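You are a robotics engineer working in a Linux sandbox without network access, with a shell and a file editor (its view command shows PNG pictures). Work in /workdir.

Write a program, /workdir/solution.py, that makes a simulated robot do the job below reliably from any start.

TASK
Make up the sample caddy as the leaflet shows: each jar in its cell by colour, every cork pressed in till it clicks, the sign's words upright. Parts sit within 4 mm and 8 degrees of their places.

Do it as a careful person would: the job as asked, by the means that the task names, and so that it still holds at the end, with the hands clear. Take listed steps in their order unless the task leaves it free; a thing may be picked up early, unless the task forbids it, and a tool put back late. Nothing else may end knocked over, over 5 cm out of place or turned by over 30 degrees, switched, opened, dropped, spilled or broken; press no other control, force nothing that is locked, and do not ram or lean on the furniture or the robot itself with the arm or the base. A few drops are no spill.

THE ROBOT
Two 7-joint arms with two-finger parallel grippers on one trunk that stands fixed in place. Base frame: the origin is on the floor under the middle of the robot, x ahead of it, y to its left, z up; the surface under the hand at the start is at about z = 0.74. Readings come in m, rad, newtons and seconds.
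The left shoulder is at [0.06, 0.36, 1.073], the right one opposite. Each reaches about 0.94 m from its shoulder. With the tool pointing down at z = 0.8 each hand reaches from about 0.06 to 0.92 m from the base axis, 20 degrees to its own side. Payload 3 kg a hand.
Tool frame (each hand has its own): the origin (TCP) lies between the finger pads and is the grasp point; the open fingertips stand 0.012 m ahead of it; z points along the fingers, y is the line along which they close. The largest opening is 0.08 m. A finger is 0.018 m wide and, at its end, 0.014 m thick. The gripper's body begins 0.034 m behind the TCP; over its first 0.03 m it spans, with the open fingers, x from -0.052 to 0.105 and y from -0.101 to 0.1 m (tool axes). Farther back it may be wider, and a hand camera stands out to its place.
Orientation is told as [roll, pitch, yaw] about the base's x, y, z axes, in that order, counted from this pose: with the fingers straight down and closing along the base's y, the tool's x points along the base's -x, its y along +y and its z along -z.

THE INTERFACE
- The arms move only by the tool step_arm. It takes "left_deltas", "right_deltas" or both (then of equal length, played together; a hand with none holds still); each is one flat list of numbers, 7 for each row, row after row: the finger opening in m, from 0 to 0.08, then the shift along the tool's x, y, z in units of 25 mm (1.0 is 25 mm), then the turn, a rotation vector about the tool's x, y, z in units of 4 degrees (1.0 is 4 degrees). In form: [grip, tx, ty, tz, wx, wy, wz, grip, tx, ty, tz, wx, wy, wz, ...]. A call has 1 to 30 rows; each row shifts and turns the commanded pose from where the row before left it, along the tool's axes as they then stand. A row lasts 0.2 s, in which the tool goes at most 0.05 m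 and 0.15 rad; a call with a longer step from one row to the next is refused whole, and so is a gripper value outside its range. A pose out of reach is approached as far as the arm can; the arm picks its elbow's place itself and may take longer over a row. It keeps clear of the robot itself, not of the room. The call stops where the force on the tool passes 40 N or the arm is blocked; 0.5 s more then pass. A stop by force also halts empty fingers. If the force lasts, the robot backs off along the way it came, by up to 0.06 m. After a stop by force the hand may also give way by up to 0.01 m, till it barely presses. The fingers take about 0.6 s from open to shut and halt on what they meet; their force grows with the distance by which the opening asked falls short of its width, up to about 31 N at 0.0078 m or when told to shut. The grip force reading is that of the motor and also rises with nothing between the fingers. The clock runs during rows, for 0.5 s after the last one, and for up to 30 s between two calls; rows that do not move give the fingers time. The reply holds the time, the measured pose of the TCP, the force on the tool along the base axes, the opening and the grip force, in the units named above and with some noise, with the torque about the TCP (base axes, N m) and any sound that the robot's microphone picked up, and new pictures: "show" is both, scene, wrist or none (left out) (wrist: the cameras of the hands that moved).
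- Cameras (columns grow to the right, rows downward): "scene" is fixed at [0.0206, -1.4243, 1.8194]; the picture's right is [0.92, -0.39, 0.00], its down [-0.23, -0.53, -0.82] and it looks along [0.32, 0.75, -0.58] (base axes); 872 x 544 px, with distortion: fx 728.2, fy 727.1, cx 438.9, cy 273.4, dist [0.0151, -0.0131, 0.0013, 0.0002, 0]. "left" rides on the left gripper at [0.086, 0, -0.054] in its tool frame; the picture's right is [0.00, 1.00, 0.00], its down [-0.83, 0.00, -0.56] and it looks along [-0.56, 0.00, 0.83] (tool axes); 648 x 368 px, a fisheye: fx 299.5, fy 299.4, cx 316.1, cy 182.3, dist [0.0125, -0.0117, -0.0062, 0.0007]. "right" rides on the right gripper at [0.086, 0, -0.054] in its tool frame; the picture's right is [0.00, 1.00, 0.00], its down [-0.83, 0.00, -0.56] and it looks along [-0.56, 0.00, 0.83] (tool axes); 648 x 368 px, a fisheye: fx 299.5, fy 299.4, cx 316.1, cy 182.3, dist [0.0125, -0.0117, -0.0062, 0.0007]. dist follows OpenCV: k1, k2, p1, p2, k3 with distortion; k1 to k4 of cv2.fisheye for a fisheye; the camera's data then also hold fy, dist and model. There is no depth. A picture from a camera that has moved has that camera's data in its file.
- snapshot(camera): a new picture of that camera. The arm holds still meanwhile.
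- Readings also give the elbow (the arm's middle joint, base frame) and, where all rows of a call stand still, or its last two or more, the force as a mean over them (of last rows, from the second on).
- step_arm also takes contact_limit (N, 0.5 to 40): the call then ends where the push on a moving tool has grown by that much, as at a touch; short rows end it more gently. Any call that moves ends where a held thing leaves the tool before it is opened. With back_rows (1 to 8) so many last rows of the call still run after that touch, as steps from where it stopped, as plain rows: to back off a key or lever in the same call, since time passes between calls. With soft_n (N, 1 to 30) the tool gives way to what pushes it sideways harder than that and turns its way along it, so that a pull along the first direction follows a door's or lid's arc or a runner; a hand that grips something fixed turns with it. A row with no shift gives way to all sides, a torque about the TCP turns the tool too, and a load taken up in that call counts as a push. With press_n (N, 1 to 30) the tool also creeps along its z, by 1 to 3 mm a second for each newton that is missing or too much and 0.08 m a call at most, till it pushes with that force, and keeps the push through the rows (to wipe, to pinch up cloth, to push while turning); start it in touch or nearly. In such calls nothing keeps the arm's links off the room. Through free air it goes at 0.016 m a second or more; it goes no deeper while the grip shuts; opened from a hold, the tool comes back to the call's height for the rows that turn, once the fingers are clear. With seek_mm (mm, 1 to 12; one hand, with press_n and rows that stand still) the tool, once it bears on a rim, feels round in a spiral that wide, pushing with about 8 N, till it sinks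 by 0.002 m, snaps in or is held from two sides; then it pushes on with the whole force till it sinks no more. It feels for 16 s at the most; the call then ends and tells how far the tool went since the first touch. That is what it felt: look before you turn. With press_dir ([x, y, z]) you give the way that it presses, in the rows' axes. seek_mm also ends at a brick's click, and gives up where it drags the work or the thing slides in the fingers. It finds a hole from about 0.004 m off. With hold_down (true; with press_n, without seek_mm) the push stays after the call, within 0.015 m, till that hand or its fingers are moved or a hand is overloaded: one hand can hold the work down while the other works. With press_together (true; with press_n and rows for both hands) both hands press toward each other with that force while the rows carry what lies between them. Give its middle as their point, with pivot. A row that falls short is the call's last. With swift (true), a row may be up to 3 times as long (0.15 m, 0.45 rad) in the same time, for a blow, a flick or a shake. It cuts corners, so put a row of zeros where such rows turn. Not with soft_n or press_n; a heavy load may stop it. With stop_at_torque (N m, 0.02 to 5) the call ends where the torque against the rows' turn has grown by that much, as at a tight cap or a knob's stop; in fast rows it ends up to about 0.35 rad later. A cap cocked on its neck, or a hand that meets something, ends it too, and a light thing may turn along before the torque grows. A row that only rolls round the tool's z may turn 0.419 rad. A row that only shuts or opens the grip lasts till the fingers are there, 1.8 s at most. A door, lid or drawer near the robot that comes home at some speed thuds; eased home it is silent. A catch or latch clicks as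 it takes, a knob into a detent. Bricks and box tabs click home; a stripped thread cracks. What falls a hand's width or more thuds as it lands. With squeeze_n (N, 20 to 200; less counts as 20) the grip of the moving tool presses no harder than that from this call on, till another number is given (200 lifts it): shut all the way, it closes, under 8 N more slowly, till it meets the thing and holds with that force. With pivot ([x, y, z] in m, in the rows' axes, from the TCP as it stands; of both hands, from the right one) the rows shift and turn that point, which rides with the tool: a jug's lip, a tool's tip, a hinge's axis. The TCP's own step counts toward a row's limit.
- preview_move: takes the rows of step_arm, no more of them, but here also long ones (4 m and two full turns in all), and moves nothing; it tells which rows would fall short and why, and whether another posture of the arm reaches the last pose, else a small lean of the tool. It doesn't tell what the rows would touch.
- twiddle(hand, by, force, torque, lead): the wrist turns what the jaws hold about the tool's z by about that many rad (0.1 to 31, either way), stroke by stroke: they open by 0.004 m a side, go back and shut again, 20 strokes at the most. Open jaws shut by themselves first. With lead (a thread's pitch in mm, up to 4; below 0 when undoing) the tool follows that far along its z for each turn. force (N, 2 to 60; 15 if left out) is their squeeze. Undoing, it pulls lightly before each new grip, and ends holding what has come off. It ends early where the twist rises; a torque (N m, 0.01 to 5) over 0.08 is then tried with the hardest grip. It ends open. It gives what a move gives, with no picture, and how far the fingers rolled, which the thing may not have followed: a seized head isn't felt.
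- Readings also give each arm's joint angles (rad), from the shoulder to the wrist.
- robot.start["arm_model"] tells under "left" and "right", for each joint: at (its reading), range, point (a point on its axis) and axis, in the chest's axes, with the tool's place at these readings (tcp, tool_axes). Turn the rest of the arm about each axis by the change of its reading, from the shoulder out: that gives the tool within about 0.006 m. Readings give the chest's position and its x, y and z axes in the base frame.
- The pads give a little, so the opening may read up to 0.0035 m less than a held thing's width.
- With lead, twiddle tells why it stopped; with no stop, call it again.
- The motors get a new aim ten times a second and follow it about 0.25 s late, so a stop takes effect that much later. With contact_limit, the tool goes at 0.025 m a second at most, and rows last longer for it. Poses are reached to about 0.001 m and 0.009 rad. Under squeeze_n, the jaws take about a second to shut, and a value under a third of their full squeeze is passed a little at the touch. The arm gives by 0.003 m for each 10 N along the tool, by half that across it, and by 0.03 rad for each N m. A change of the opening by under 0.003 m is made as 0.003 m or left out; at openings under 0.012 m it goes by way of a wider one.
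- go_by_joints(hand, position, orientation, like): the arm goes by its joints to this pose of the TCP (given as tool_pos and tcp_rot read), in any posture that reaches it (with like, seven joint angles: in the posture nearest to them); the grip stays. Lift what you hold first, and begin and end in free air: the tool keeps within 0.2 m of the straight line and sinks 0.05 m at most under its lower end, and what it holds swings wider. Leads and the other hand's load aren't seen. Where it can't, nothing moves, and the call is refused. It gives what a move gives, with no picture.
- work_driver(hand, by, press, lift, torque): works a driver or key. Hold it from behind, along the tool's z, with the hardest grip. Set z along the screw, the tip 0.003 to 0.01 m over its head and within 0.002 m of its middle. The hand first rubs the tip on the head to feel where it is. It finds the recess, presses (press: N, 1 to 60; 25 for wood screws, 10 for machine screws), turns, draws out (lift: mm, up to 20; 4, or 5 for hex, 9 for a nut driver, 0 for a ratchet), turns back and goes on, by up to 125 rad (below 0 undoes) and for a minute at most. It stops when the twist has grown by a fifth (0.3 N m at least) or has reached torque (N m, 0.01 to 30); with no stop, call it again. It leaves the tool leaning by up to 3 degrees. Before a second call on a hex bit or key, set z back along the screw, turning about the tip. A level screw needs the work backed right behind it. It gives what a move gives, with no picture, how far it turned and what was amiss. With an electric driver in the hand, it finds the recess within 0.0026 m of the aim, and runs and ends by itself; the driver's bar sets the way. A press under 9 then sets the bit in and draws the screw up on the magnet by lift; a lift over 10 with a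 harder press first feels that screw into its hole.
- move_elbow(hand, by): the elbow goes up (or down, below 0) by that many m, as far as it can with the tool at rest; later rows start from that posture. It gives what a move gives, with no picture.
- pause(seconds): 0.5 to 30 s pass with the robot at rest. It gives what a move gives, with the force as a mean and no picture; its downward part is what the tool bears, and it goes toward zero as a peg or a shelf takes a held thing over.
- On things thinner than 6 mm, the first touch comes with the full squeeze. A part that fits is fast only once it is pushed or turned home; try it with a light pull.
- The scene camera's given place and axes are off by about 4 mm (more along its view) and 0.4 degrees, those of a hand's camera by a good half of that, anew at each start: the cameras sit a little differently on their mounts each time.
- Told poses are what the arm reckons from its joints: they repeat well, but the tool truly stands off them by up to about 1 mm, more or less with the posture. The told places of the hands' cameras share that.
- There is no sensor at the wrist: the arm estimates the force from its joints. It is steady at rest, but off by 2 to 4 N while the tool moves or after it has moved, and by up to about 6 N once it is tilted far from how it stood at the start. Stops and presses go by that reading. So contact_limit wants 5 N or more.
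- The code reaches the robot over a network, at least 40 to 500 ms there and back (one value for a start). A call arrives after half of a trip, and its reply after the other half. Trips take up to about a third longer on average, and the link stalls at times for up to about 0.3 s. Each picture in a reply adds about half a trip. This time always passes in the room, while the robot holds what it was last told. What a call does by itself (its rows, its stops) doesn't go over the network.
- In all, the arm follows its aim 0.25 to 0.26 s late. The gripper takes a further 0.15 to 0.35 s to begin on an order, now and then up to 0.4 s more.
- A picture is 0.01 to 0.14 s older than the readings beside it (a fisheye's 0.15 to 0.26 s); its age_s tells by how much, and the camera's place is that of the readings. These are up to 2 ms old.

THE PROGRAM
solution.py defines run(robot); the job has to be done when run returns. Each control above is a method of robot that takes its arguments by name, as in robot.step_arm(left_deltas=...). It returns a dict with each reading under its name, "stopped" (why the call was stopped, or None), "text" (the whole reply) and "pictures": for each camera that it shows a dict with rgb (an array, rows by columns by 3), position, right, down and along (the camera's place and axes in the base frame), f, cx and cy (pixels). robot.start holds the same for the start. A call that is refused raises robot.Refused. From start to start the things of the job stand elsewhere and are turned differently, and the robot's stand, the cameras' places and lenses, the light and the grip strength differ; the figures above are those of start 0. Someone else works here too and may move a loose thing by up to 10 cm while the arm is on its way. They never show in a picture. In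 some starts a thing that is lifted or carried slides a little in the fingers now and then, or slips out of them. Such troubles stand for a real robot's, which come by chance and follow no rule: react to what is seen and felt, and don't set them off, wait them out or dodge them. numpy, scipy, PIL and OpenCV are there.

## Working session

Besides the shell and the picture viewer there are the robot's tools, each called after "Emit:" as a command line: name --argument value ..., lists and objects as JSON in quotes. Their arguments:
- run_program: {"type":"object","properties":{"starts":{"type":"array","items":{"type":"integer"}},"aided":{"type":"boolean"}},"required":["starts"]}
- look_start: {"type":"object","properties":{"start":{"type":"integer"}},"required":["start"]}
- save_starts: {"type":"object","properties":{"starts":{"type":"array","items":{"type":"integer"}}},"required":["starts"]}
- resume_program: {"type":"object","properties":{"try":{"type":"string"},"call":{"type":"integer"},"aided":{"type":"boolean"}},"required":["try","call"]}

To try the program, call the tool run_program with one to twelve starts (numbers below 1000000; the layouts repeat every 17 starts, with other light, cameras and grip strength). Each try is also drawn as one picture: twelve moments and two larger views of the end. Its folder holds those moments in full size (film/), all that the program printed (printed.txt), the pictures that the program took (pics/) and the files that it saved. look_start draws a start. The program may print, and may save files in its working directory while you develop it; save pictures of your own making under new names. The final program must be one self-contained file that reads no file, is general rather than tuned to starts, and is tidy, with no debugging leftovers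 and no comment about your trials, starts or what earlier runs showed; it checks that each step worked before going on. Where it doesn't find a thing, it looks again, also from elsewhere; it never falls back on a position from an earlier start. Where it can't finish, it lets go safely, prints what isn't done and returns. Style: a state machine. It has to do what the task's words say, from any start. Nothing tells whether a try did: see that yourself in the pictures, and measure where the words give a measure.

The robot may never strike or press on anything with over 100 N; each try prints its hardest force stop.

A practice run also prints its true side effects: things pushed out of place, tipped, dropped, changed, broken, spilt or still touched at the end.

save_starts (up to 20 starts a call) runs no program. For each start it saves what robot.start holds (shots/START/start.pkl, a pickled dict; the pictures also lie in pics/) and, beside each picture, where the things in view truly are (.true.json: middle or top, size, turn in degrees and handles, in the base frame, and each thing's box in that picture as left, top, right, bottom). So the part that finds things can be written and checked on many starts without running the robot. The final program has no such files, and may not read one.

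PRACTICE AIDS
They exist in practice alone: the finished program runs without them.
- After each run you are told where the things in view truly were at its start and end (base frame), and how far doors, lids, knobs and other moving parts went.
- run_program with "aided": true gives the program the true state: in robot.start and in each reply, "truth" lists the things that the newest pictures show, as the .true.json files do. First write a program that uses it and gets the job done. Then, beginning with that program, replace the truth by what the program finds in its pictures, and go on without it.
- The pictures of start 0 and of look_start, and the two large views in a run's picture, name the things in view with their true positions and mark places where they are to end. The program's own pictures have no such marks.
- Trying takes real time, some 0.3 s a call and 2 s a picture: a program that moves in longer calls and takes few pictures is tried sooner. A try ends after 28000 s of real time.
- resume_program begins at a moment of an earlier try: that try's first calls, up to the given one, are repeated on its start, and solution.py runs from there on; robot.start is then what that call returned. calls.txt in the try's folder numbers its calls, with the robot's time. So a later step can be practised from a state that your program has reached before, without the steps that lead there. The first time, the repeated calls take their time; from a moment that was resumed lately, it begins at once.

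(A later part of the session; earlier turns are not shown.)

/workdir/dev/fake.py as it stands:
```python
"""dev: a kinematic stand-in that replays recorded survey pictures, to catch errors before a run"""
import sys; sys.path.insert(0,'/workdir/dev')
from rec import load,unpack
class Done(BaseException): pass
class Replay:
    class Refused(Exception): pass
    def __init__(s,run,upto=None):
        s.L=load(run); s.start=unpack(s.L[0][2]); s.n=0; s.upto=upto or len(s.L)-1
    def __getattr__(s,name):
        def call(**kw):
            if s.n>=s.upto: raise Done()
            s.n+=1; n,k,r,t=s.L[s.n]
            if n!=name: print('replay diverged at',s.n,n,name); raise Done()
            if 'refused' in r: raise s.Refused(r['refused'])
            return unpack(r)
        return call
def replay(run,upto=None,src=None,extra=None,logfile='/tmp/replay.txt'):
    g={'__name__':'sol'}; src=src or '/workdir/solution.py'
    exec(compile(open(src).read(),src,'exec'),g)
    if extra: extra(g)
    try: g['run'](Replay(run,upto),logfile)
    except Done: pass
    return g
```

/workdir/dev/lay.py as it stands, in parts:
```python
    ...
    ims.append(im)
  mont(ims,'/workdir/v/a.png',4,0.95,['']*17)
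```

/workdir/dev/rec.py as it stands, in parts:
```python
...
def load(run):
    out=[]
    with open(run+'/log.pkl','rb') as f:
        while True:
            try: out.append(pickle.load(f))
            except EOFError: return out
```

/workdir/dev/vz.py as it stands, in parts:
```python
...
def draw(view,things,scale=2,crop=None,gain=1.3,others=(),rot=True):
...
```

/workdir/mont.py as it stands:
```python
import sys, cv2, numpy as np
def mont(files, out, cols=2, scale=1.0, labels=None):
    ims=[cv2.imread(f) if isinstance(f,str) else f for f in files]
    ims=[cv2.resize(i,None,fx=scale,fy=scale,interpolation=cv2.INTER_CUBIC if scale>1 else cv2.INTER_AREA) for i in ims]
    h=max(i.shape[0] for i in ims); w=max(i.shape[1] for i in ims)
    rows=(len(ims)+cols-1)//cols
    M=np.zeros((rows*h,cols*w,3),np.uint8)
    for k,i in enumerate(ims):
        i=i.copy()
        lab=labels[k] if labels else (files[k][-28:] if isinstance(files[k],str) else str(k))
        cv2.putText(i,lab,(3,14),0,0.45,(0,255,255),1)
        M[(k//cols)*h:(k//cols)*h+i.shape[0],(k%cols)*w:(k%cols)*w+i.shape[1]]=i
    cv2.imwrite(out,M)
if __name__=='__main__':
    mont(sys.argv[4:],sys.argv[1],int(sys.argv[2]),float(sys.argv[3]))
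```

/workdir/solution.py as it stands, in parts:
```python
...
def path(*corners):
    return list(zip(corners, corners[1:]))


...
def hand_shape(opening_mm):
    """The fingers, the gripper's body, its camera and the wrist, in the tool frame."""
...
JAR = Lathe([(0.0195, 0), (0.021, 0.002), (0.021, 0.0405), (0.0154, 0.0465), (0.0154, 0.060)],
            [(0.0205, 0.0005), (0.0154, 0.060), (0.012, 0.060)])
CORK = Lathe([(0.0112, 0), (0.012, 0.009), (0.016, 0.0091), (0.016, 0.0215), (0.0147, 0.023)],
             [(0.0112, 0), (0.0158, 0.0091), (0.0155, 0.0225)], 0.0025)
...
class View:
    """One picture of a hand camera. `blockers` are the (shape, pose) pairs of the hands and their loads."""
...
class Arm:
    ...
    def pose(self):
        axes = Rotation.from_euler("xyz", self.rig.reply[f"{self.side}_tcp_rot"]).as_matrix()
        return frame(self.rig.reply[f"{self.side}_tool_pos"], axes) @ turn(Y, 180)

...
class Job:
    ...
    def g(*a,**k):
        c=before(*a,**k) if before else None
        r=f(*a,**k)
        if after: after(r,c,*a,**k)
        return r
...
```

```bash
cd /workdir; awk '/^\[ 54/{f=1} f' runs/010_start3/log.txt | sed -n '1,95p' | cut -c1-260
```

```text
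[ 54 140.7 c9]   play r 14 L  [418.2 16.0 852.8] err [-1.5 0.3 0.8] [0.12 -0.23 0.13] w 2.2 F [-1.3, 1.7, -1.0]  | vs truth [0.3 1.1 -0.2] tilt 0 yaw -90.0
[ 54 140.7 c9]     settle 0.88 [429.5 -0.0 740.0] tilt 0.0 yaw -90.0 moved [2.3 0.2 0.0]
[ 54 140.7 c9]   see_caddy  | vs truth [1.5 -0.0 0.0] tilt 0 yaw -90.0
[ 54 140.7 c9]   see_load long divider score 0.82 slid [0.6 -0.8 3.3] [-0.1 -2.4 -0.1]  | vs truth [1.1 0.5 -3.5] tilt 0 yaw -90.0
[ 55 150.8 c9]   play r 1   [422.3 16.8 837.7] err [-0.4 -0.4 1.3] [-0.04 0.09 0.01] w 2.2 F [0.0, 0.1, -2.1]  | vs truth [1.0 0.3 -3.5] tilt 3 yaw -90.0
[ 56 151.6 c9]   play r 1   [421.1 18.3 831.3] err [-0.5 0.5 0.3] [0.21 0.22 -0.16] w 2.2 F [0.4, -0.1, -1.2]  | vs truth [0.9 -0.1 -2.9] tilt 2 yaw -90.0
[ 57 152.5 c9]   play r 1   [421.2 17.6 829.4] err [-0.5 0.7 1.5] [-0.17 0.07 0.19] w 2.2 F [0.0, 0.5, -0.8]  | vs truth [1.1 0.0 -2.8] tilt 3 yaw -90.0
[ 57 152.5 c9]   > sink
[ 58 154.3 c9]   play r 4  {'contact_limit': 6} [421.0 17.9 809.8] err [-0.7 1.0 -0.1] [-0.17 0.07 0.19] w 2.2 F [0.6, 1.5, -1.6]  | vs truth [0.9 0.3 -3.4] tilt 3 yaw -90.0
[ 58 154.3 c9]     TEXT ["stopped in row 4 (right hand): the force on the tool changed by as much as was asked; the commanded pose now lies on the row's line, as far along as the tool got"]
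[ 59 163.5 c9]   play r 2  {'press_n': 10, 'seek_mm': 3} [421.6 14.8 791.9] err [0.0 0.0 0.0] [0.00 0.00 0.00] w 2.2 F [0.2, 0.7, 0.6]  | vs truth [1.5 -0.2 -3.4] tilt 0 yaw -90.0
[ 59 163.5 c9]     TEXT ['the right tool went since the first touch: [0.0003, -0.0026, -0.0028]', 'stopped in row 2 (right hand): it sank and bears again, or is held from two sides; the commanded pose is now the measured one']
[ 59 163.5 c9]   < sink None
[ 60 164.5 c9]   play r 1   [421.6 14.8 791.8] err [0.0 0.0 -0.1] [0.00 0.00 0.00] w 12.2 F [0.5, 0.9, -0.5] 
[ 61 165.7 c9]   play r 2   [421.4 15.0 841.6] err [-0.2 0.2 -0.3] [0.00 0.00 -0.00] w 12.2 F [-0.5, 0.8, 1.5] 
[ 61 165.7 c9]   > tamp
[ 62 166.6 c9]   play r 1   [421.8 16.5 841.1] err [-0.2 0.5 0.1] [-0.29 0.00 -0.06] w 12.2 F [0.3, 1.5, 0.0] 
[ 63 167.8 c9]   play r 1   [421.9 16.4 841.0] err [-0.1 0.4 -0.0] [-0.29 0.00 -0.06] w 0.0 F [0.2, 1.4, 0.0] 
[ 64 170.3 c9]   play r 4  {'contact_limit': 6} [422.2 16.2 806.4] err [0.2 0.2 0.1] [-0.29 0.00 -0.06] w 0.0 F [1.4, 0.9, 0.7] 
[ 64 170.3 c9]     TEXT ["stopped in row 4 (right hand): the force on the tool changed by as much as was asked; the commanded pose now lies on the row's line, as far along as the tool got"]
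[ 65 172.5 c9]   play r 8  {'press_n': 10} [422.4 16.6 806.2] err [0.4 0.6 -0.1] [-0.23 -0.11 -0.06] w 0.0 F [1.1, -1.8, 9.7] 
[ 66 173.4 c9]   play r 1   [421.9 16.6 840.4] err [-0.1 0.6 -5.6] [-0.29 0.00 -0.06] w 0.0 F [0.3, 0.9, -1.9] 
[ 66 173.4 c9]   < tamp (np.float64(0.00019999999999997797), False)
[ 66 173.4 c9] == put_divider
[ 67 177.1 c9]   play r 14 L  [697.1 -170.4 889.1] err [-0.5 0.8 -3.1] [-0.29 -0.11 0.11] w 29.9 F [0.7, 1.6, -0.9] 
[ 67 177.1 c9]     settle 0.74 [835.3 -170.2 748.0] tilt 0.0 yaw -89.5 moved [-2.0 0.3 0.0]
[ 68 181.0 c10]   play r 14 L  [700.5 -170.4 841.8] err [0.2 0.9 -3.2] [-0.40 -0.12 -0.04] w 29.9 F [0.8, 0.8, -1.1] 
[ 68 181.0 c10]     settle 0.65 [835.4 -170.9 748.0] tilt 0.0 yaw -89.7 moved [0.1 -0.7 0.0]
[ 69 182.0 c10]   play r 1   [700.9 -170.9 812.8] err [0.5 0.8 -2.2] [0.00 -0.11 -0.01] w 29.9 F [-0.1, 1.2, -0.2] 
[ 70 183.9 c10]   play r 4  {'contact_limit': 9} [700.8 -171.0 782.4] err [0.4 0.7 -2.6] [-0.00 -0.00 0.10] w 29.9 F [0.8, 1.4, -0.5] 
[ 71 185.2 c10]   play r 1   [700.8 -171.1 782.4] err [0.4 0.6 -2.6] [-0.00 -0.00 -0.01] w 2.2 F [0.8, 1.4, -0.3] 
[ 72 186.6 c10]   play r 3  {'contact_limit': 15} [700.4 -171.5 802.1] err [-0.0 0.2 -2.9] [-0.00 -0.00 -0.01] w 2.2 F [-0.1, 0.8, -3.0]  | vs truth [0.4 -0.1 -0.3] tilt 1 yaw -90.0
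[ 73 190.6 c10]   play r 15 L  [421.9 40.6 845.6] err [-0.7 0.1 -2.8] [-0.11 0.11 0.44] w 2.5 F [1.4, -0.1, -2.2]  | vs truth [0.3 0.6 0.2] tilt 1 yaw -180.0
[ 73 190.6 c10]     settle 0.85 [429.9 -0.8 740.0] tilt 0.0 yaw -90.3 moved [0.4 -0.8 0.0]
[ 73 190.6 c10]   see_caddy  | vs truth [0.9 1.2 0.0] tilt 0 yaw -90.0
[ 73 190.6 c10]   see_load short divider score 0.79 slid [-3.2 0.4 -1.0] [-0.1 1.8 0.1]  | vs truth [3.5 0.9 1.2] tilt 1 yaw -180.0
[ 74 191.6 c10]   play r 1   [420.4 39.1 828.6] err [0.1 -0.2 -3.5] [0.10 -0.07 0.12] w 2.5 F [-1.0, 1.9, 0.1]  | vs truth [3.5 0.5 1.3] tilt 2 yaw 179.0
[ 75 192.5 c10]   play r 1   [419.3 40.0 824.6] err [-0.2 0.4 -3.3] [-0.19 -0.02 0.31] w 2.5 F [-0.4, 1.9, -0.8]  | vs truth [3.3 0.3 1.3] tilt 2 yaw 180.0
[ 76 193.4 c10]   play r 1   [419.9 39.0 820.5] err [0.2 0.0 -3.1] [0.04 -0.21 -0.12] w 2.5 F [0.6, 1.6, -0.1]  | vs truth [3.0 0.3 1.2] tilt 2 yaw 179.0
[ 76 193.4 c10]   > sink
[ 77 195.0 c10]   play r 2  {'contact_limit': 6} [420.8 39.1 806.4] err [1.1 0.1 -0.1] [-0.07 -0.09 0.11] w 2.2 F [0.9, 0.6, -0.8]  | vs truth [2.9 0.4 1.1] tilt 2 yaw 180.0
[ 77 195.0 c10]     TEXT ["stopped in row 2 (right hand): the force on the tool changed by as much as was asked; the commanded pose now lies on the row's line, as far along as the tool got"]
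[ 77 195.0 c10]   < sink None
[ 78 196.1 c10]   play r 1   [419.9 39.4 806.2] err [0.2 0.4 -0.3] [-0.07 -0.09 0.11] w 12.2 F [1.1, 1.0, -1.3] 
[ 79 197.2 c10]   play r 2   [419.2 38.8 856.0] err [-0.5 -0.2 -0.5] [-0.07 -0.09 0.11] w 12.2 F [1.6, 2.0, -0.1] 
[ 79 197.2 c10]   > tamp
[ 80 198.0 c10]   play r 1   [422.0 39.7 841.0] err [-0.6 -0.0 -0.0] [-0.17 0.23 0.11] w 12.2 F [1.5, 2.1, -0.1] 
[ 81 199.3 c10]   play r 1   [422.2 39.7 841.0] err [-0.4 -0.0 -0.0] [-0.11 0.12 0.11] w 0.0 F [1.9, 1.8, -0.8] 
[ 82 201.7 c10]   play r 4  {'contact_limit': 6} [422.0 40.1 806.3] err [-0.6 0.4 -0.0] [-0.17 0.12 0.11] w 0.0 F [0.6, 0.8, -0.6] 
[ 82 201.7 c10]     TEXT ["stopped in row 4 (right hand): the force on the tool changed by as much as was asked; the commanded pose now lies on the row's line, as far along as the tool got"]
[ 83 204.0 c10]   play r 8  {'press_n': 10} [422.3 40.3 806.1] err [-0.3 0.6 -0.2] [-0.11 0.12 0.11] w 0.0 F [-2.4, -2.9, 10.8] 
[ 84 204.8 c10]   play r 1   [422.6 39.6 840.7] err [-0.0 -0.1 -5.3] [-0.11 0.12 0.11] w 0.0 F [0.9, 0.7, -0.9] 
[ 84 204.8 c10]   < tamp (np.float64(9.999999999998899e-05), False)
[ 84 204.8 c10] == put_divider
[ 85 208.0 c10]   play r 11 L  [740.5 -171.1 888.0] err [-0.1 0.3 -4.2] [-0.06 0.23 0.17] w 29.9 F [1.2, 1.3, -1.6] 
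[ 85 208.0 c10]     settle 0.71 [835.7 -170.0 748.0] tilt 0.0 yaw -89.5 moved [0.3 0.9 0.0]
[ 86 211.9 c10]   play r 14 L  [746.1 -170.6 841.5] err [0.4 0.2 -3.5] [-0.11 -0.23 -0.12] w 29.9 F [1.5, 0.3, -0.3] 
[ 86 211.9 c10]     settle 0.62 [835.6 -171.0 748.0] tilt 0.0 yaw -89.7 moved [-0.2 -0.9 0.0]
[ 87 212.8 c10]   play r 1   [745.5 -171.2 812.5] err [-0.1 0.2 -2.5] [-0.11 -0.23 0.06] w 29.9 F [0.7, 1.6, 0.4] 
[ 88 214.7 c10]   play r 4  {'contact_limit': 9} [745.5 -171.2 781.5] err [-0.1 0.2 -3.5] [-0.11 -0.23 0.06] w 29.9 F [0.8, 0.9, -0.1] 
[ 89 216.0 c10]   play r 1   [745.5 -171.3 781.5] err [-0.1 0.1 -3.5] [-0.11 -0.23 0.06] w 2.5 F [0.8, 0.7, -0.2] 
[ 90 217.5 c10]   play r 3  {'contact_limit': 15} [745.3 -171.2 801.1] err [-0.3 0.2 -3.9] [-0.11 -0.23 0.06] w 2.5 F [-0.5, 1.6, -0.9]  | vs truth [0.4 0.7 -0.4] tilt 0 yaw -90.0
[ 91 221.4 c10]   play r 15 L  [422.5 -9.4 843.1] err [-0.0 -0.1 -4.4] [-0.11 0.00 -0.11] w 2.5 F [0.4, 0.9, -0.9]  | vs truth [1.4 -0.4 -0.4] tilt 0 yaw 180.0
[ 91 221.4 c10]     settle 0.83 [429.8 -1.2 740.0] tilt 0.0 yaw -90.8 moved [-0.1 -0.3 0.0]
[ 91 221.4 c10]   see_caddy  | vs truth [0.8 0.8 0.0] tilt 0 yaw -90.0
[ 91 221.4 c10]   see_load short divider score 0.79 slid [-2.7 0.5 -0.1] [0.1 2.2 0.1]  | vs truth [4.0 0.0 -0.3] tilt 0 yaw 180.0
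[ 92 222.4 c10]   play r 1   [418.2 -9.9 828.8] err [-1.0 -0.0 -4.9] [0.17 -0.02 0.19] w 2.5 F [-1.7, 1.0, -0.7]  | vs truth [3.2 0.6 -0.4] tilt 2 yaw 180.0
[ 93 223.3 c10]   play r 1   [419.9 -10.1 824.5] err [-0.2 -0.1 -4.6] [0.05 0.13 0.07] w 2.5 F [-0.9, 0.9, 1.4]  | vs truth [2.9 0.3 0.2] tilt 2 yaw 179.0
[ 94 224.2 c10]   play r 1   [419.1 -9.6 820.3] err [-0.3 0.3 -4.6] [-0.06 0.13 0.06] w 2.5 F [-0.6, 0.5, 1.2]  | vs truth [3.1 0.8 0.0] tilt 2 yaw 179.0
[ 94 224.2 c10]   > sink
[ 95 225.3 c10]   play r 2  {'contact_limit': 6} [419.5 -9.5 818.6] err [0.1 0.4 0.1] [0.05 0.13 0.07] w 2.5 F [-0.2, 1.3, 0.0]  | vs truth [3.5 0.9 0.3] tilt 2 yaw 179.0
[ 95 225.3 c10]     TEXT ["stopped in row 2 (right hand): the force on the tool changed by as much as was asked; the commanded pose now lies on the row's line, as far along as the tool got"]
[ 96 233.2 c10]   play r 2  {'press_n': 10, 'seek_mm': 3} [422.5 -10.4 806.4] err [0.0 0.0 0.0] [0.00 0.00 0.00] w 2.5 F [-0.4, 2.0, 1.2]  | vs truth [3.4 1.0 0.1] tilt 1 yaw 180.0
[ 96 233.2 c10]     TEXT ['the right tool went since the first touch: [0.0014, -0.0007, 0.0001]', 'stopped in row 2 (right hand): it sank and bears again, or is held from two sides; the commanded pose is now the measured one']
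[ 96 233.2 c10]   < sink None
[ 97 234.2 c10]   play r 1   [422.3 -10.4 806.5] err [-0.2 0.0 0.1] [0.00 0.00 0.11] w 12.6 F [-0.6, 1.5, 1.0] 
[ 98 235.3 c10]   play r 2   [422.4 -11.2 855.8] err [-0.1 -0.8 -0.6] [-0.06 0.11 0.11] w 12.6 F [1.9, 1.5, -1.6] 
[ 98 235.3 c10]   > tamp
[ 99 236.1 c10]   play r 1   [421.6 -9.0 840.5] err [-0.6 0.6 -0.5] [0.12 0.11 -0.00] w 12.6 F [1.2, 2.0, 1.6] 
[100 237.2 c10]   play r 1   [421.6 -9.2 840.4] err [-0.6 0.4 -0.6] [0.00 0.11 -0.00] w 0.0 F [1.2, 2.0, 1.4] 
[101 239.7 c10]   play r 4  {'contact_limit': 6} [421.7 -9.3 806.2] err [-0.5 0.3 -0.1] [0.00 0.11 0.11] w 0.0 F [-0.6, 1.1, 0.6] 
[101 239.7 c10]     TEXT ["stopped in row 4 (right hand): the force on the tool changed by as much as was asked; the commanded pose now lies on the row's line, as far along as the tool got"]
[102 241.9 c10]   play r 8  {'press_n': 10} [421.8 -9.2 806.1] err [-0.4 0.4 -0.2] [0.11 -0.00 0.00] w 0.0 F [-3.0, -1.3, 9.7] 
[103 242.8 c10]   play r 1   [422.1 -9.3 840.9] err [-0.1 0.3 -5.1] [0.12 0.11 -0.00] w 0.0 F [-0.3, 1.2, -1.9] 
[103 242.8 c10]   < tamp (np.float64(9.999999999998899e-05), False)
[103 242.8 c10] == put_divider
[103 242.8 c10]   > hand_over_sign
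[104 245.9 c10]   play r 12   [400.2 -380.3 1015.3] err [0.2 -0.3 -4.7] [0.05 -0.03 0.10] w 0.0 F [-0.3, 0.7, -0.7] 
[105 248.8 c11]   play l 10   [459.0 29.6 1006.8] err [-1.0 -0.1 -0.4] [0.09 -0.10 0.16] w 2.5 F [1.6, 0.4, -0.4]  | vs truth [0.2 -1.1 -0.9] tilt 0 yaw -90.0
[106 251.8 c11]   play r 10 L  [430.2 -49.4 1062.5] err [-0.5 -0.1 -5.1] [0.16 0.09 0.06] w 29.9 F [0.0, 2.3, -0.3] 
[107 251.8 c11]   see_load sign score 0.71 slid [1.6 -0.5 -3.6] [-0.1 -0.2 -0.3]  | vs truth [-0.4 2.3 1.5] tilt 0 yaw -90.0
[108 253.9 c11]   play r 5   [458.4 -76.6 1091.1] err [-0.7 -0.1 -4.6] [0.10 -0.20 0.33] w 29.9 F [-0.5, 0.9, -0.2] 
[109 255.0 c11]   play r 2   [458.5 -42.1 1030.5] err [-0.4 -0.5 -4.5] [-0.02 -0.05 0.08] w 29.9 F [-0.3, 1.0, 0.0] 
[110 256.9 c11]   play r 4  {'contact_limit': 9} [458.2 -26.5 1004.8] err [-0.6 0.1 -4.2] [-0.02 -0.05 0.08] w 29.9 F [-0.4, 0.6, 0.2] 
[111 258.1 c11]   play r 1   [459.1 -27.2 1004.7] err [0.3 -0.6 -4.3] [-0.02 -0.05 -0.21] w 2.5 F [1.9, -0.1, -0.2] 
```

View /workdir/runs/010_start3/film.png

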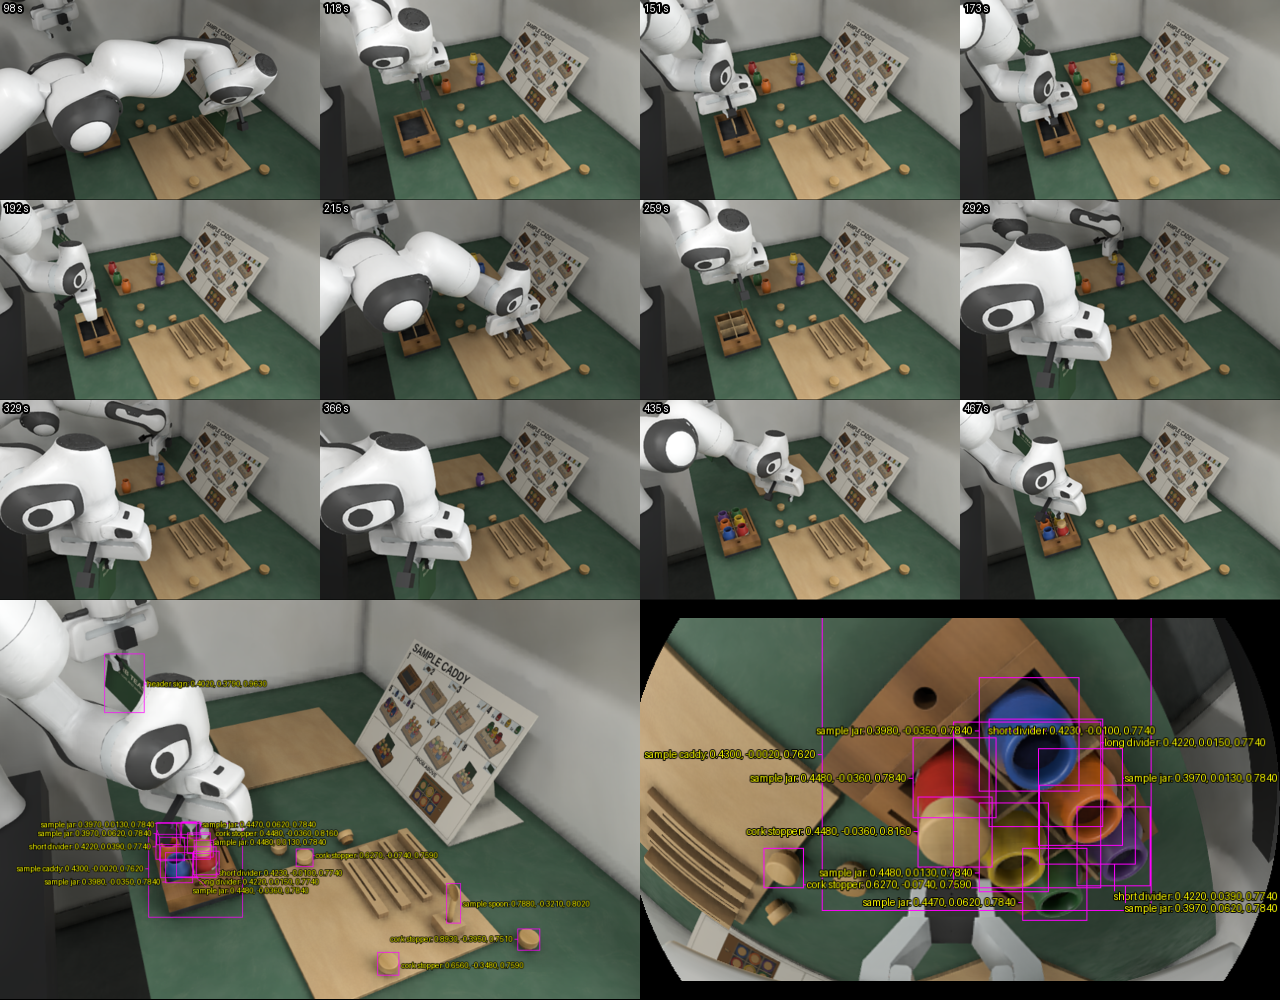

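```bash
cd /workdir; awk '/^\[114/{f=1} f' runs/010_start3/log.txt | grep -v 'play l [12] \|TEXT.*row.s line' | sed -n '1,32p' | cut -c1-220; echo ...; grep 'see_load\|see_round' runs/010_start3/log.txt | cut -c1-200 | tail -16;  awk '/== put_cork/{f=1} f' runs/010_start3/log.txt | cut -c1-260 | tail -48
```

```text
[114 263.2 c11]   play r 10   [399.9 -380.6 1015.4] err [-0.1 -0.6 -4.6] [-0.10 0.06 0.22] w 2.5 F [0.6, 2.3, 0.1]  | vs truth [1.8 1.7 -0.0] tilt 30 yaw -120.0
[115 266.5 c11]   play l 12 L  [603.5 403.3 866.3] err [0.0 -0.2 0.2] [0.06 0.15 -0.10] w 79.6 F [-0.1, -0.8, -0.9] 
[115 266.5 c11]     round [0.73 0.51 0.41] [604.3 407.2 749.8] tilt 0.6 yaw 0.0
[115 266.5 c11]     settle 0.71 [607.6 403.5 740.0] tilt 0.0 yaw 0.0 moved [3.6 -3.8 0.0]
[115 266.5 c11]     settle 0.73 [604.7 406.8 748.0] tilt 0.0 yaw 0.0 moved [0.7 -0.5 0.0]
[115 266.5 c11]   see_round red jar [604.7 406.8 748.0] tilt 0.0 yaw 0.0  | vs truth [-1.3 -0.2 0.0] tilt 0 yaw 59.0
[117 270.0 c11]   play l 4  {'contact_limit': 9} [604.4 406.3 806.5] err [-0.3 -0.5 0.0] [0.00 -0.00 -0.09] w 57.6 F [0.2, 0.9, -2.0] 
[119 276.3 c11]   play l 16 L  [445.0 -34.8 883.5] err [-1.4 -0.4 0.5] [-0.08 -0.08 0.19] w 31.3 F [0.7, 0.4, -1.3]  | vs truth [-0.0 0.2 0.5] tilt 0 yaw 58.0
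[119 276.3 c12]     settle 0.72 [428.9 -1.8 740.0] tilt 0.0 yaw -90.3 moved [-0.9 -0.7 0.0]
[119 276.3 c12]   see_caddy  | vs truth [-1.1 0.2 0.0] tilt 0 yaw -90.0
[119 276.3 c12]   see_load red jar score 0.69 slid [0.5 -0.3 0.0] [0.1 -0.6 -0.0]  | vs truth [-0.6 0.3 0.5] tilt 0 yaw 58.0
[122 279.1 c12]   > sink
[123 281.9 c12]   play l 5  {'contact_limit': 6} [447.2 -35.4 813.2] err [-0.2 0.3 -0.0] [-0.25 -0.05 -0.27] w 31.3 F [-0.5, -0.1, -0.3]  | vs truth [-1.5 0.7 0.2] tilt 0 yaw 58.0
[123 281.9 c12]   < sink None
[125 284.2 c12] == put_jar
[126 288.4 c12]   play l 16 L  [828.6 403.5 867.0] err [-0.7 -0.1 0.4] [-0.22 -0.03 -0.20] w 79.9 F [0.2, 0.3, -1.5] 
[126 288.4 c12]     round [0.72 0.50 0.37] [830.0 407.8 751.0] tilt 0.5 yaw 0.0
[126 288.4 c12]     settle 0.68 [834.2 403.9 740.0] tilt 0.0 yaw -0.0 moved [4.4 -4.1 0.0]
[126 288.4 c12]     settle 0.74 [830.9 406.2 748.0] tilt 0.0 yaw 0.0 moved [1.1 -1.8 0.0]
[126 288.4 c12]   see_round yellow jar [830.9 406.2 748.0] tilt 0.0 yaw 0.0  | vs truth [-1.1 -1.8 0.0] tilt 0 yaw -32.0
[128 291.8 c12]   play l 4  {'contact_limit': 9} [830.4 406.1 807.1] err [-0.5 -0.1 0.6] [-0.20 0.12 -0.20] w 58.0 F [-0.4, 0.8, -0.2] 
[130 298.6 c12]   play l 18 L  [445.9 15.0 882.7] err [-0.0 0.9 -0.6] [-0.04 0.12 0.24] w 30.6 F [-0.9, 0.5, -1.4]  | vs truth [0.9 -1.0 -0.6] tilt 0 yaw -33.0
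[130 298.6 c12]     settle 0.70 [428.7 -2.0 740.0] tilt 0.0 yaw -90.2 moved [-0.2 -0.2 0.0]
[130 298.6 c12]   see_caddy  | vs truth [-1.3 0.0 0.0] tilt 0 yaw -90.0
[130 298.6 c12]   see_load yellow jar score 0.69 slid [1.7 -0.1 -0.7] [0.1 0.9 -0.0]  | vs truth [-0.4 0.1 0.1] tilt 0 yaw -33.0
[133 301.5 c12]   > sink
[134 304.2 c12]   play l 5  {'contact_limit': 6} [447.9 12.1 813.5] err [0.9 -0.6 -0.1] [0.03 -0.07 0.13] w 30.6 F [1.0, 1.5, -0.3]  | vs truth [0.1 -0.0 0.8] tilt 0 yaw -32.0
[134 304.2 c12]   < sink None
[136 306.5 c12] == put_jar
[137 309.4 c12]   play l 10 L  [600.6 298.1 864.5] err [0.5 0.5 0.2] [0.07 -0.09 0.02] w 79.6 F [0.3, 1.6, -1.2] 
[137 309.4 c12]     round [0.76 0.44 0.40] [599.0 300.4 750.1] tilt 0.4 yaw 0.0
[137 309.4 c12]     settle 0.69 [601.6 297.7 740.0] tilt 0.0 yaw 0.0 moved [2.8 -2.9 0.0]
...
[107 251.8 c11]   see_load sign score 0.71 slid [1.6 -0.5 -3.6] [-0.1 -0.2 -0.3]  | vs truth [-0.4 2.3 1.5] tilt 0 yaw -90.0
[115 266.5 c11]   see_round red jar [604.7 406.8 748.0] tilt 0.0 yaw 0.0  | vs truth [-1.3 -0.2 0.0] tilt 0 yaw 59.0
[119 276.3 c12]   see_load red jar score 0.69 slid [0.5 -0.3 0.0] [0.1 -0.6 -0.0]  | vs truth [-0.6 0.3 0.5] tilt 0 yaw 58.0
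[126 288.4 c12]   see_round yellow jar [830.9 406.2 748.0] tilt 0.0 yaw 0.0  | vs truth [-1.1 -1.8 0.0] tilt 0 yaw -32.0
[130 298.6 c12]   see_load yellow jar score 0.69 slid [1.7 -0.1 -0.7] [0.1 0.9 -0.0]  | vs truth [-0.4 0.1 0.1] tilt 0 yaw -33.0
[137 309.4 c12]   see_round green jar [599.7 300.0 748.0] tilt 0.0 yaw 0.0  | vs truth [-1.3 -0.0 0.0] tilt 0 yaw -156.0
[141 317.9 c13]   see_load green jar score 0.70 slid [0.0 -0.0 0.1] [0.1 1.0 -0.0]  | vs truth [-1.0 0.4 0.2] tilt 0 yaw -156.0
[148 329.1 c13]   see_round blue jar [825.3 296.0 748.0] tilt 0.0 yaw 0.0  | vs truth [-0.7 -0.0 0.0] tilt 0 yaw -149.0
[152 339.1 c13]   see_load blue jar score 0.75 slid [0.7 -0.5 0.4] [0.0 -0.1 0.0]  | vs truth [-1.6 0.4 -0.8] tilt 0 yaw -149.0
[159 350.0 c14]   see_round orange jar [618.7 224.8 748.0] tilt 0.0 yaw 0.0  | vs truth [-1.3 -0.2 0.0] tilt 0 yaw -146.0
[163 358.7 c14]   see_load orange jar score 0.68 slid [-1.3 -0.0 1.9] [0.2 1.5 0.0]  | vs truth [0.2 -0.4 -2.0] tilt 0 yaw -146.0
[170 369.6 c14]   see_round purple jar [783.7 209.3 748.0] tilt 0.0 yaw 0.0  | vs truth [-1.3 -0.7 0.0] tilt 0 yaw 33.0
[174 378.9 c15]   see_load purple jar score 0.71 slid [0.9 -0.1 -0.8] [0.1 0.9 -0.0]  | vs truth [-1.2 0.7 0.4] tilt 0 yaw 33.0
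[184 397.3 c15]   see_load sign score 0.75 slid [5.5 -0.3 0.9] [-0.7 -0.0 -0.1]  | vs truth [0.2 -1.5 -2.8] tilt 1 yaw -90.0
[196 434.9 c26]   see_round cork of the red jar [638.5 77.5 740.0] tilt 0.0 yaw 0.0  | vs truth [1.5 0.5 0.5] tilt 0 yaw 49.0
[200 442.6 c26]   see_load cork of the red jar score 0.41 slid [2.8 -0.3 -2.9] [-0.0 -0.3 0.0]  | vs truth [-0.5 -0.7 2.7] tilt 0 yaw 49.0
[195 421.1 c24]     round [0.00 0.09 0.00 0.00 0.00] [461.4 82.5 743.8] tilt 20.0 yaw 180.0
[195 421.1 c25]     round [0.55 0.46 0.36 0.26 0.32] [656.3 -346.7 748.2] tilt 1.6 yaw 0.0
[195 421.1 c25]     round [0.39 0.45 0.54 0.47 0.32] [994.0 -22.6 748.8] tilt 59.1 yaw -179.9
[195 421.1 c25]     round [0.43 0.42 0.45 0.26 0.30] [825.6 -108.6 749.7] tilt 62.0 yaw 0.0
[195 421.1 c25]     round [0.30 0.52 0.52 0.56 0.37] [983.9 7.5 757.3] tilt 91.8 yaw 179.2
[195 421.1 c26]     round [0.33 0.36 0.34 0.30 0.32] [793.8 -300.5 742.4] tilt 22.2 yaw -134.9
[195 421.1 c26]     cork 0.85 [638.3 78.7 740.4] tilt 3.2 yaw -0.0
[195 421.1 c26]     cork 0.82 [597.1 -16.3 741.6] tilt 6.4 yaw -134.6
[195 421.1 c26]     cork 0.69 [628.5 -73.2 748.5] tilt 1.1 yaw -0.0
[195 421.1 c26]     cork 0.66 [894.1 -394.2 740.4] tilt 1.2 yaw -0.0
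[195 421.1 c26]     cork 0.61 [733.0 -48.6 745.2] tilt 19.0 yaw 135.0
[195 421.1 c26]     cork 0.56 [983.9 7.5 757.3] tilt 91.8 yaw 179.2
[195 421.1 c26]     cork 0.55 [656.3 -346.7 748.2] tilt 1.6 yaw 0.0
[195 421.1 c26]     cork 0.54 [994.0 -22.6 748.8] tilt 59.1 yaw -179.9
[195 421.1 c26]     cork 0.49 [985.0 -53.6 756.5] tilt 90.0 yaw 33.7
[195 421.1 c26]     cork 0.45 [825.6 -108.6 749.7] tilt 62.0 yaw 0.0
[195 421.1 c26]     cork 0.36 [793.8 -300.5 742.4] tilt 22.2 yaw -134.9
[196 434.9 c26]   play r 13 L  [634.9 74.8 816.0] err [-1.4 0.2 -5.7] [-0.03 0.09 0.13] w 79.9 F [0.1, 0.3, -0.4] 
[196 434.9 c26]     round [0.81 0.79 0.66 0.58 0.52] [638.8 78.3 739.8] tilt 2.3 yaw -0.0
[196 434.9 c26]     settle 0.80 [638.5 77.5 740.0] tilt 0.0 yaw 0.0 moved [-0.2 -0.3 0.0]
[196 434.9 c26]     settle 0.70 [634.3 73.1 748.0] tilt 0.0 yaw -0.0 moved [-4.4 -4.7 0.0]
[196 434.9 c26]   see_round cork of the red jar [638.5 77.5 740.0] tilt 0.0 yaw 0.0  | vs truth [1.5 0.5 0.5] tilt 0 yaw 49.0
[197 436.5 c26]   play r 1   [636.9 77.7 785.2] err [-1.6 0.2 -6.3] [0.00 -0.16 0.10] w 47.9 F [0.4, 0.7, -1.2] 
[198 438.4 c26]   play r 4  {'contact_limit': 9} [637.0 77.7 755.3] err [-1.5 0.2 -6.2] [0.00 -0.16 0.10] w 47.9 F [-0.2, -0.1, 0.7] 
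[199 439.8 c26]   play r 1   [637.1 77.8 755.4] err [-1.4 0.3 -6.1] [0.00 -0.16 0.10] w 30.2 F [-0.2, 0.0, 0.3] 
[200 442.6 c26]   play r 9 L  [443.8 -37.0 853.7] err [-1.3 -0.7 -5.7] [-0.08 -0.08 -0.00] w 30.2 F [0.3, 1.4, 0.7]  | vs truth [1.3 1.5 -0.2] tilt 0 yaw 49.0
[200 442.6 c26]     settle 0.62 [430.6 -1.5 740.0] tilt 0.0 yaw -90.2 moved [2.7 0.8 0.0]
[200 442.6 c26]   see_caddy  | vs truth [0.6 0.5 0.0] tilt 0 yaw -90.0
[200 442.6 c26]   see_load cork of the red jar score 0.41 slid [2.8 -0.3 -2.9] [-0.0 -0.3 0.0]  | vs truth [-0.5 -0.7 2.7] tilt 0 yaw 49.0
[201 443.7 c26]   play r 1   [449.7 -33.5 838.2] err [-1.2 -1.0 -6.0] [-0.15 -0.16 0.00] w 30.2 F [0.6, 0.8, -1.2]  | vs truth [-0.6 -1.2 3.2] tilt 0 yaw 49.0
[202 444.6 c26]   play r 1   [450.1 -33.2 833.8] err [-0.7 -0.9 -5.6] [-0.15 -0.16 0.00] w 30.2 F [0.1, 0.5, 0.2]  | vs truth [-0.2 -1.9 2.8] tilt 0 yaw 49.0
[203 445.4 c26]   play r 1   [448.9 -32.6 829.7] err [-1.4 -0.3 -5.4] [-0.15 -0.16 0.00] w 30.2 F [0.6, 1.0, -1.0]  | vs truth [-0.4 -1.3 2.7] tilt 0 yaw 49.0
[204 446.7 c26]   play r 2  {'contact_limit': 6} [448.8 -32.7 829.1] err [-1.5 -0.4 0.0] [-0.15 -0.16 0.00] w 30.2 F [-0.1, 1.9, -0.4]  | vs truth [-0.5 -1.4 3.1] tilt 0 yaw 49.0
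[204 446.7 c26]     TEXT ["stopped in row 2 (right hand): the force on the tool changed by as much as was asked; the commanded pose now lies on the row's line, as far along as the tool got"]
[205 456.8 c26]   play r 2  {'press_n': 25, 'seek_mm': 3} [448.5 -35.5 820.7] err [0.0 0.0 0.0] [0.00 0.00 0.00] w 30.2 F [0.5, -1.1, 1.9]  | vs truth [-0.8 -1.2 2.7] tilt 0 yaw 50.0
[205 456.8 c26]     TEXT ['the right tool went since the first touch: [-0.0003, -0.002, -0.0054]', 'stopped in row 2 (right hand): it sank and bears again, or is held from two sides; the commanded pose is now the measured one']
[206 458.2 c26]   play r 1   [448.5 -35.7 820.6] err [0.0 -0.2 -0.1] [0.08 -0.08 0.00] w 40.3 F [1.0, -0.7, -1.3] 
[207 459.3 c26]   play r 2   [448.7 -36.0 870.0] err [0.2 -0.5 -0.7] [0.04 -0.12 0.11] w 40.3 F [0.8, 0.3, -0.3] 
[207 459.3 c26]   > tamp
[208 460.1 c26]   play r 1   [447.8 -37.5 874.2] err [0.6 -0.3 -0.8] [0.24 0.00 0.06] w 40.3 F [0.1, 0.0, -0.1] 
[209 461.4 c26]   play r 1   [447.9 -37.4 874.4] err [0.7 -0.2 -0.6] [0.24 0.00 0.06] w 0.0 F [0.0, 0.0, 0.1] 
[210 463.9 c26]   play r 4  {'contact_limit': 6} [448.4 -37.2 840.5] err [1.2 0.0 0.2] [0.24 0.00 0.06] w 0.0 F [0.6, 0.6, 0.1] 
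[210 463.9 c26]     TEXT ["stopped in row 4 (right hand): the force on the tool changed by as much as was asked; the commanded pose now lies on the row's line, as far along as the tool got"]
[211 466.1 c26]   play r 8  {'press_n': 30} [449.0 -36.2 839.3] err [1.8 1.0 -1.0] [0.08 -0.08 -0.06] w 0.0 F [-4.5, -5.6, 32.0] 
[211 466.1 c26]     TEXT ['heard: snap']
[212 467.0 c26]   play r 1   [447.8 -37.6 865.5] err [0.6 -0.4 -14.5] [-0.00 0.00 0.00] w 0.0 F [1.9, 1.2, 0.0] 
[212 467.0 c26] TROUBLE the right hand fell short of its aim
[212 467.0 c26] END
```

```bash
cd /workdir; cat > /tmp/t.py <<'E'
import sys; sys.path.insert(0,'/workdir/dev')
from fake import *
import cv2
from vz import draw,mont
out=[]
def extra(g):
    J=g['Job']; f=J.see_load
    def sl(j,arm,views):
        before=arm.load.pose.copy(); f(j,arm,views)
        if 'divider' in arm.load.name or 'cork' in arm.load.name:
            v=views[0]
            out.append(draw(v,[(arm.load.shape,before)],3,(90,250),rot=False)); out.append(draw(v,[(arm.load.shape,before@g['shift'](0,0,9))],3,None,rot=False)[0:750,800:1070])
    J.see_load=sl
replay('/workdir/runs/010_start3',201,'/workdir/runs/010_start3/solution.py',extra)
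mont(out,'/workdir/v/a.png',8,0.8,['']*20)
E
python3 /tmp/t.py
```

```text
(no output)
```

View /workdir/v/a.png

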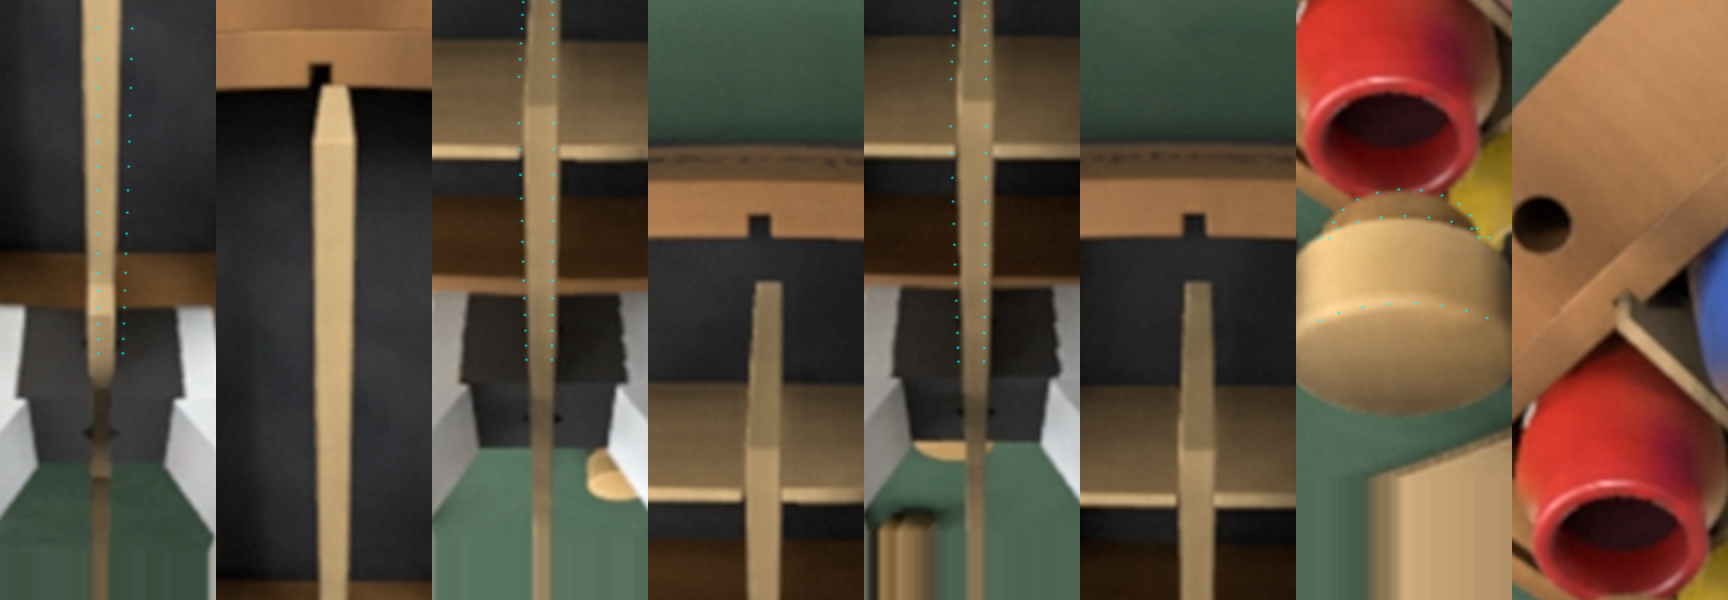

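```bash
cd /workdir; cat > /tmp/t.py <<'E'
import sys; sys.path.insert(0,'/workdir/dev')
from fake import *
import cv2,pickle
D=[]
def extra(g):
    J=g['Job']; f=J.see_load; f2=J.see_round
    def pk(v): return dict(rgb=v.rgb,camera=v.camera,focal=v.focal,middle=v.middle,distortion=v.distortion)
    def sl(j,arm,views):
        before=arm.load.pose.copy(); f(j,arm,views)
        D.append(('load',arm.load.name,before,arm.load.pose,[pk(v) for v in views],[(a.width,a.pose) for a in j.rig.arms],j.rig.reply.get('truth')))
    def sr(j,t,views):
        f2(j,t,views); D.append(('round',t.name,t.pose,t.pose,[pk(v) for v in views],[(a.width,a.pose) for a in j.rig.arms],j.rig.reply.get('truth')))
    J.see_load=sl; J.see_round=sr
replay('/workdir/runs/010_start3',201,'/workdir/runs/010_start3/solution.py',extra)
pickle.dump(D,open('/tmp/D.pkl','wb'))
for d in D: print(d[0],d[1],end='; ')
print({t['name']:t['size'] for d in D for t in d[6] or []})
E
python3 /tmp/t.py; cat > /tmp/t2.py <<'E'
exec(open('/workdir/dev/vz.py').read())
import pickle
D=pickle.load(open('/tmp/D.pkl','rb'))
def mk(p,hands):
    v=View.__new__(View); v.__dict__.update(p); v.blockers=[(hand_shape(round(w*1000)),P) for w,P in hands]; return v
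out=[]
for kind,name,before,after,vs,hands,tr in D:
    if name in ('red jar','blue jar') or 'cork' in name:
        v=mk(vs[0],hands); sh=JAR if 'jar' in name and 'cork' not in name else CORK
        out.append(draw(v,[(sh,before)],3,(140,170),rot=True))
mont(out,'/workdir/v/a.png',3,1,['']*20)
E
python3 /tmp/t2.py
```

```text
load sign; load long divider; load short divider; load short divider; load sign; round red jar; load red jar; round yellow jar; load yellow jar; round green jar; load green jar; round blue jar; load blue jar; round orange jar; load orange jar; round purple jar; load purple jar; load sign; round cork of the red jar; load cork of the red jar; {'sample caddy': [0.196, 0.13, 0.044], 'long divider': [0.151, 0.003, 0.04], 'short divider': [0.102, 0.003, 0.04], 'sample jar': [0.043, 0.043, 0.06], 'sample spoon': [0.025, 0.01, 0.109], 'header sign': [0.13, 0.003, 0.115], 'cork stopper': [0.032, 0.032, 0.023], 'parts board': [0.3, 0.33, 0.008]}
```

View /workdir/v/a.png

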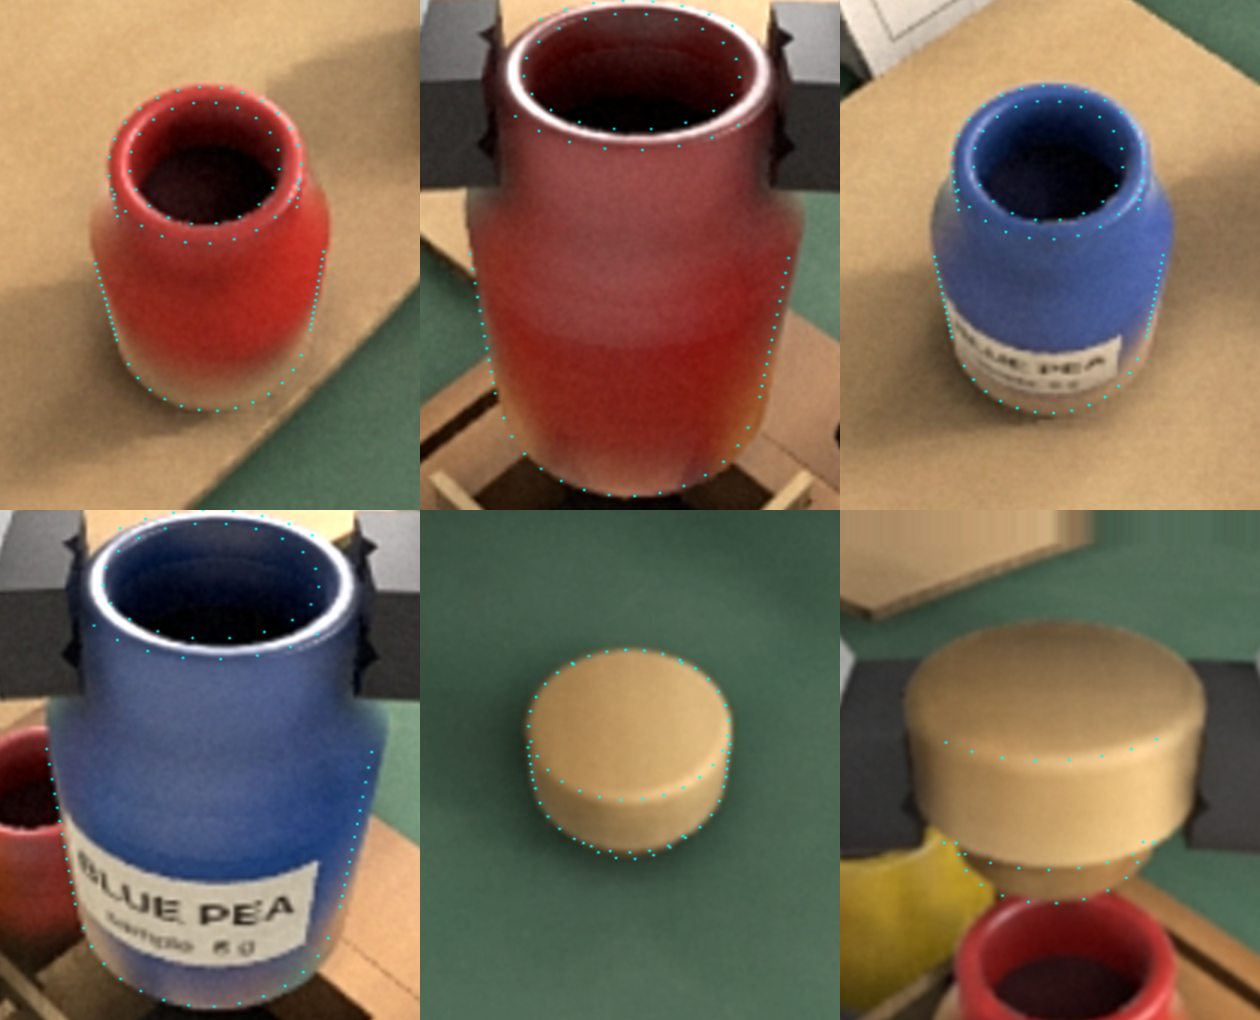

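```bash
cd /workdir; ls runs/002_start15/pics runs/003_start15/pics | grep png | tr '\n' ' '; ls v
```

```text
000_left.png 000_right.png 000_scene.png 000_left.png 000_right.png 000_scene.png 002_right.png 004_left.png 007_left.png 009_left.png 011_left.png 014_left.png 016_left.png 020_left.png 022_left.png 026_left.png 029_left.png 032_right.png 035_right.png 037_right.png 039_right.png 043_right.png a.png
b.png
s0.png
s1.png
s2.png
```

```bash
cd /workdir; python3 - <<'E'
import cv2,glob
from mont import mont
fs=['runs/003_start15/pics/%s.png'%n for n in ('014_left','016_left','020_left','022_left','026_left','029_left')]
mont([cv2.rotate(cv2.imread(f),cv2.ROTATE_180) for f in fs],'v/a.png',3,0.7,fs)
E
```

```text
(no output)
```

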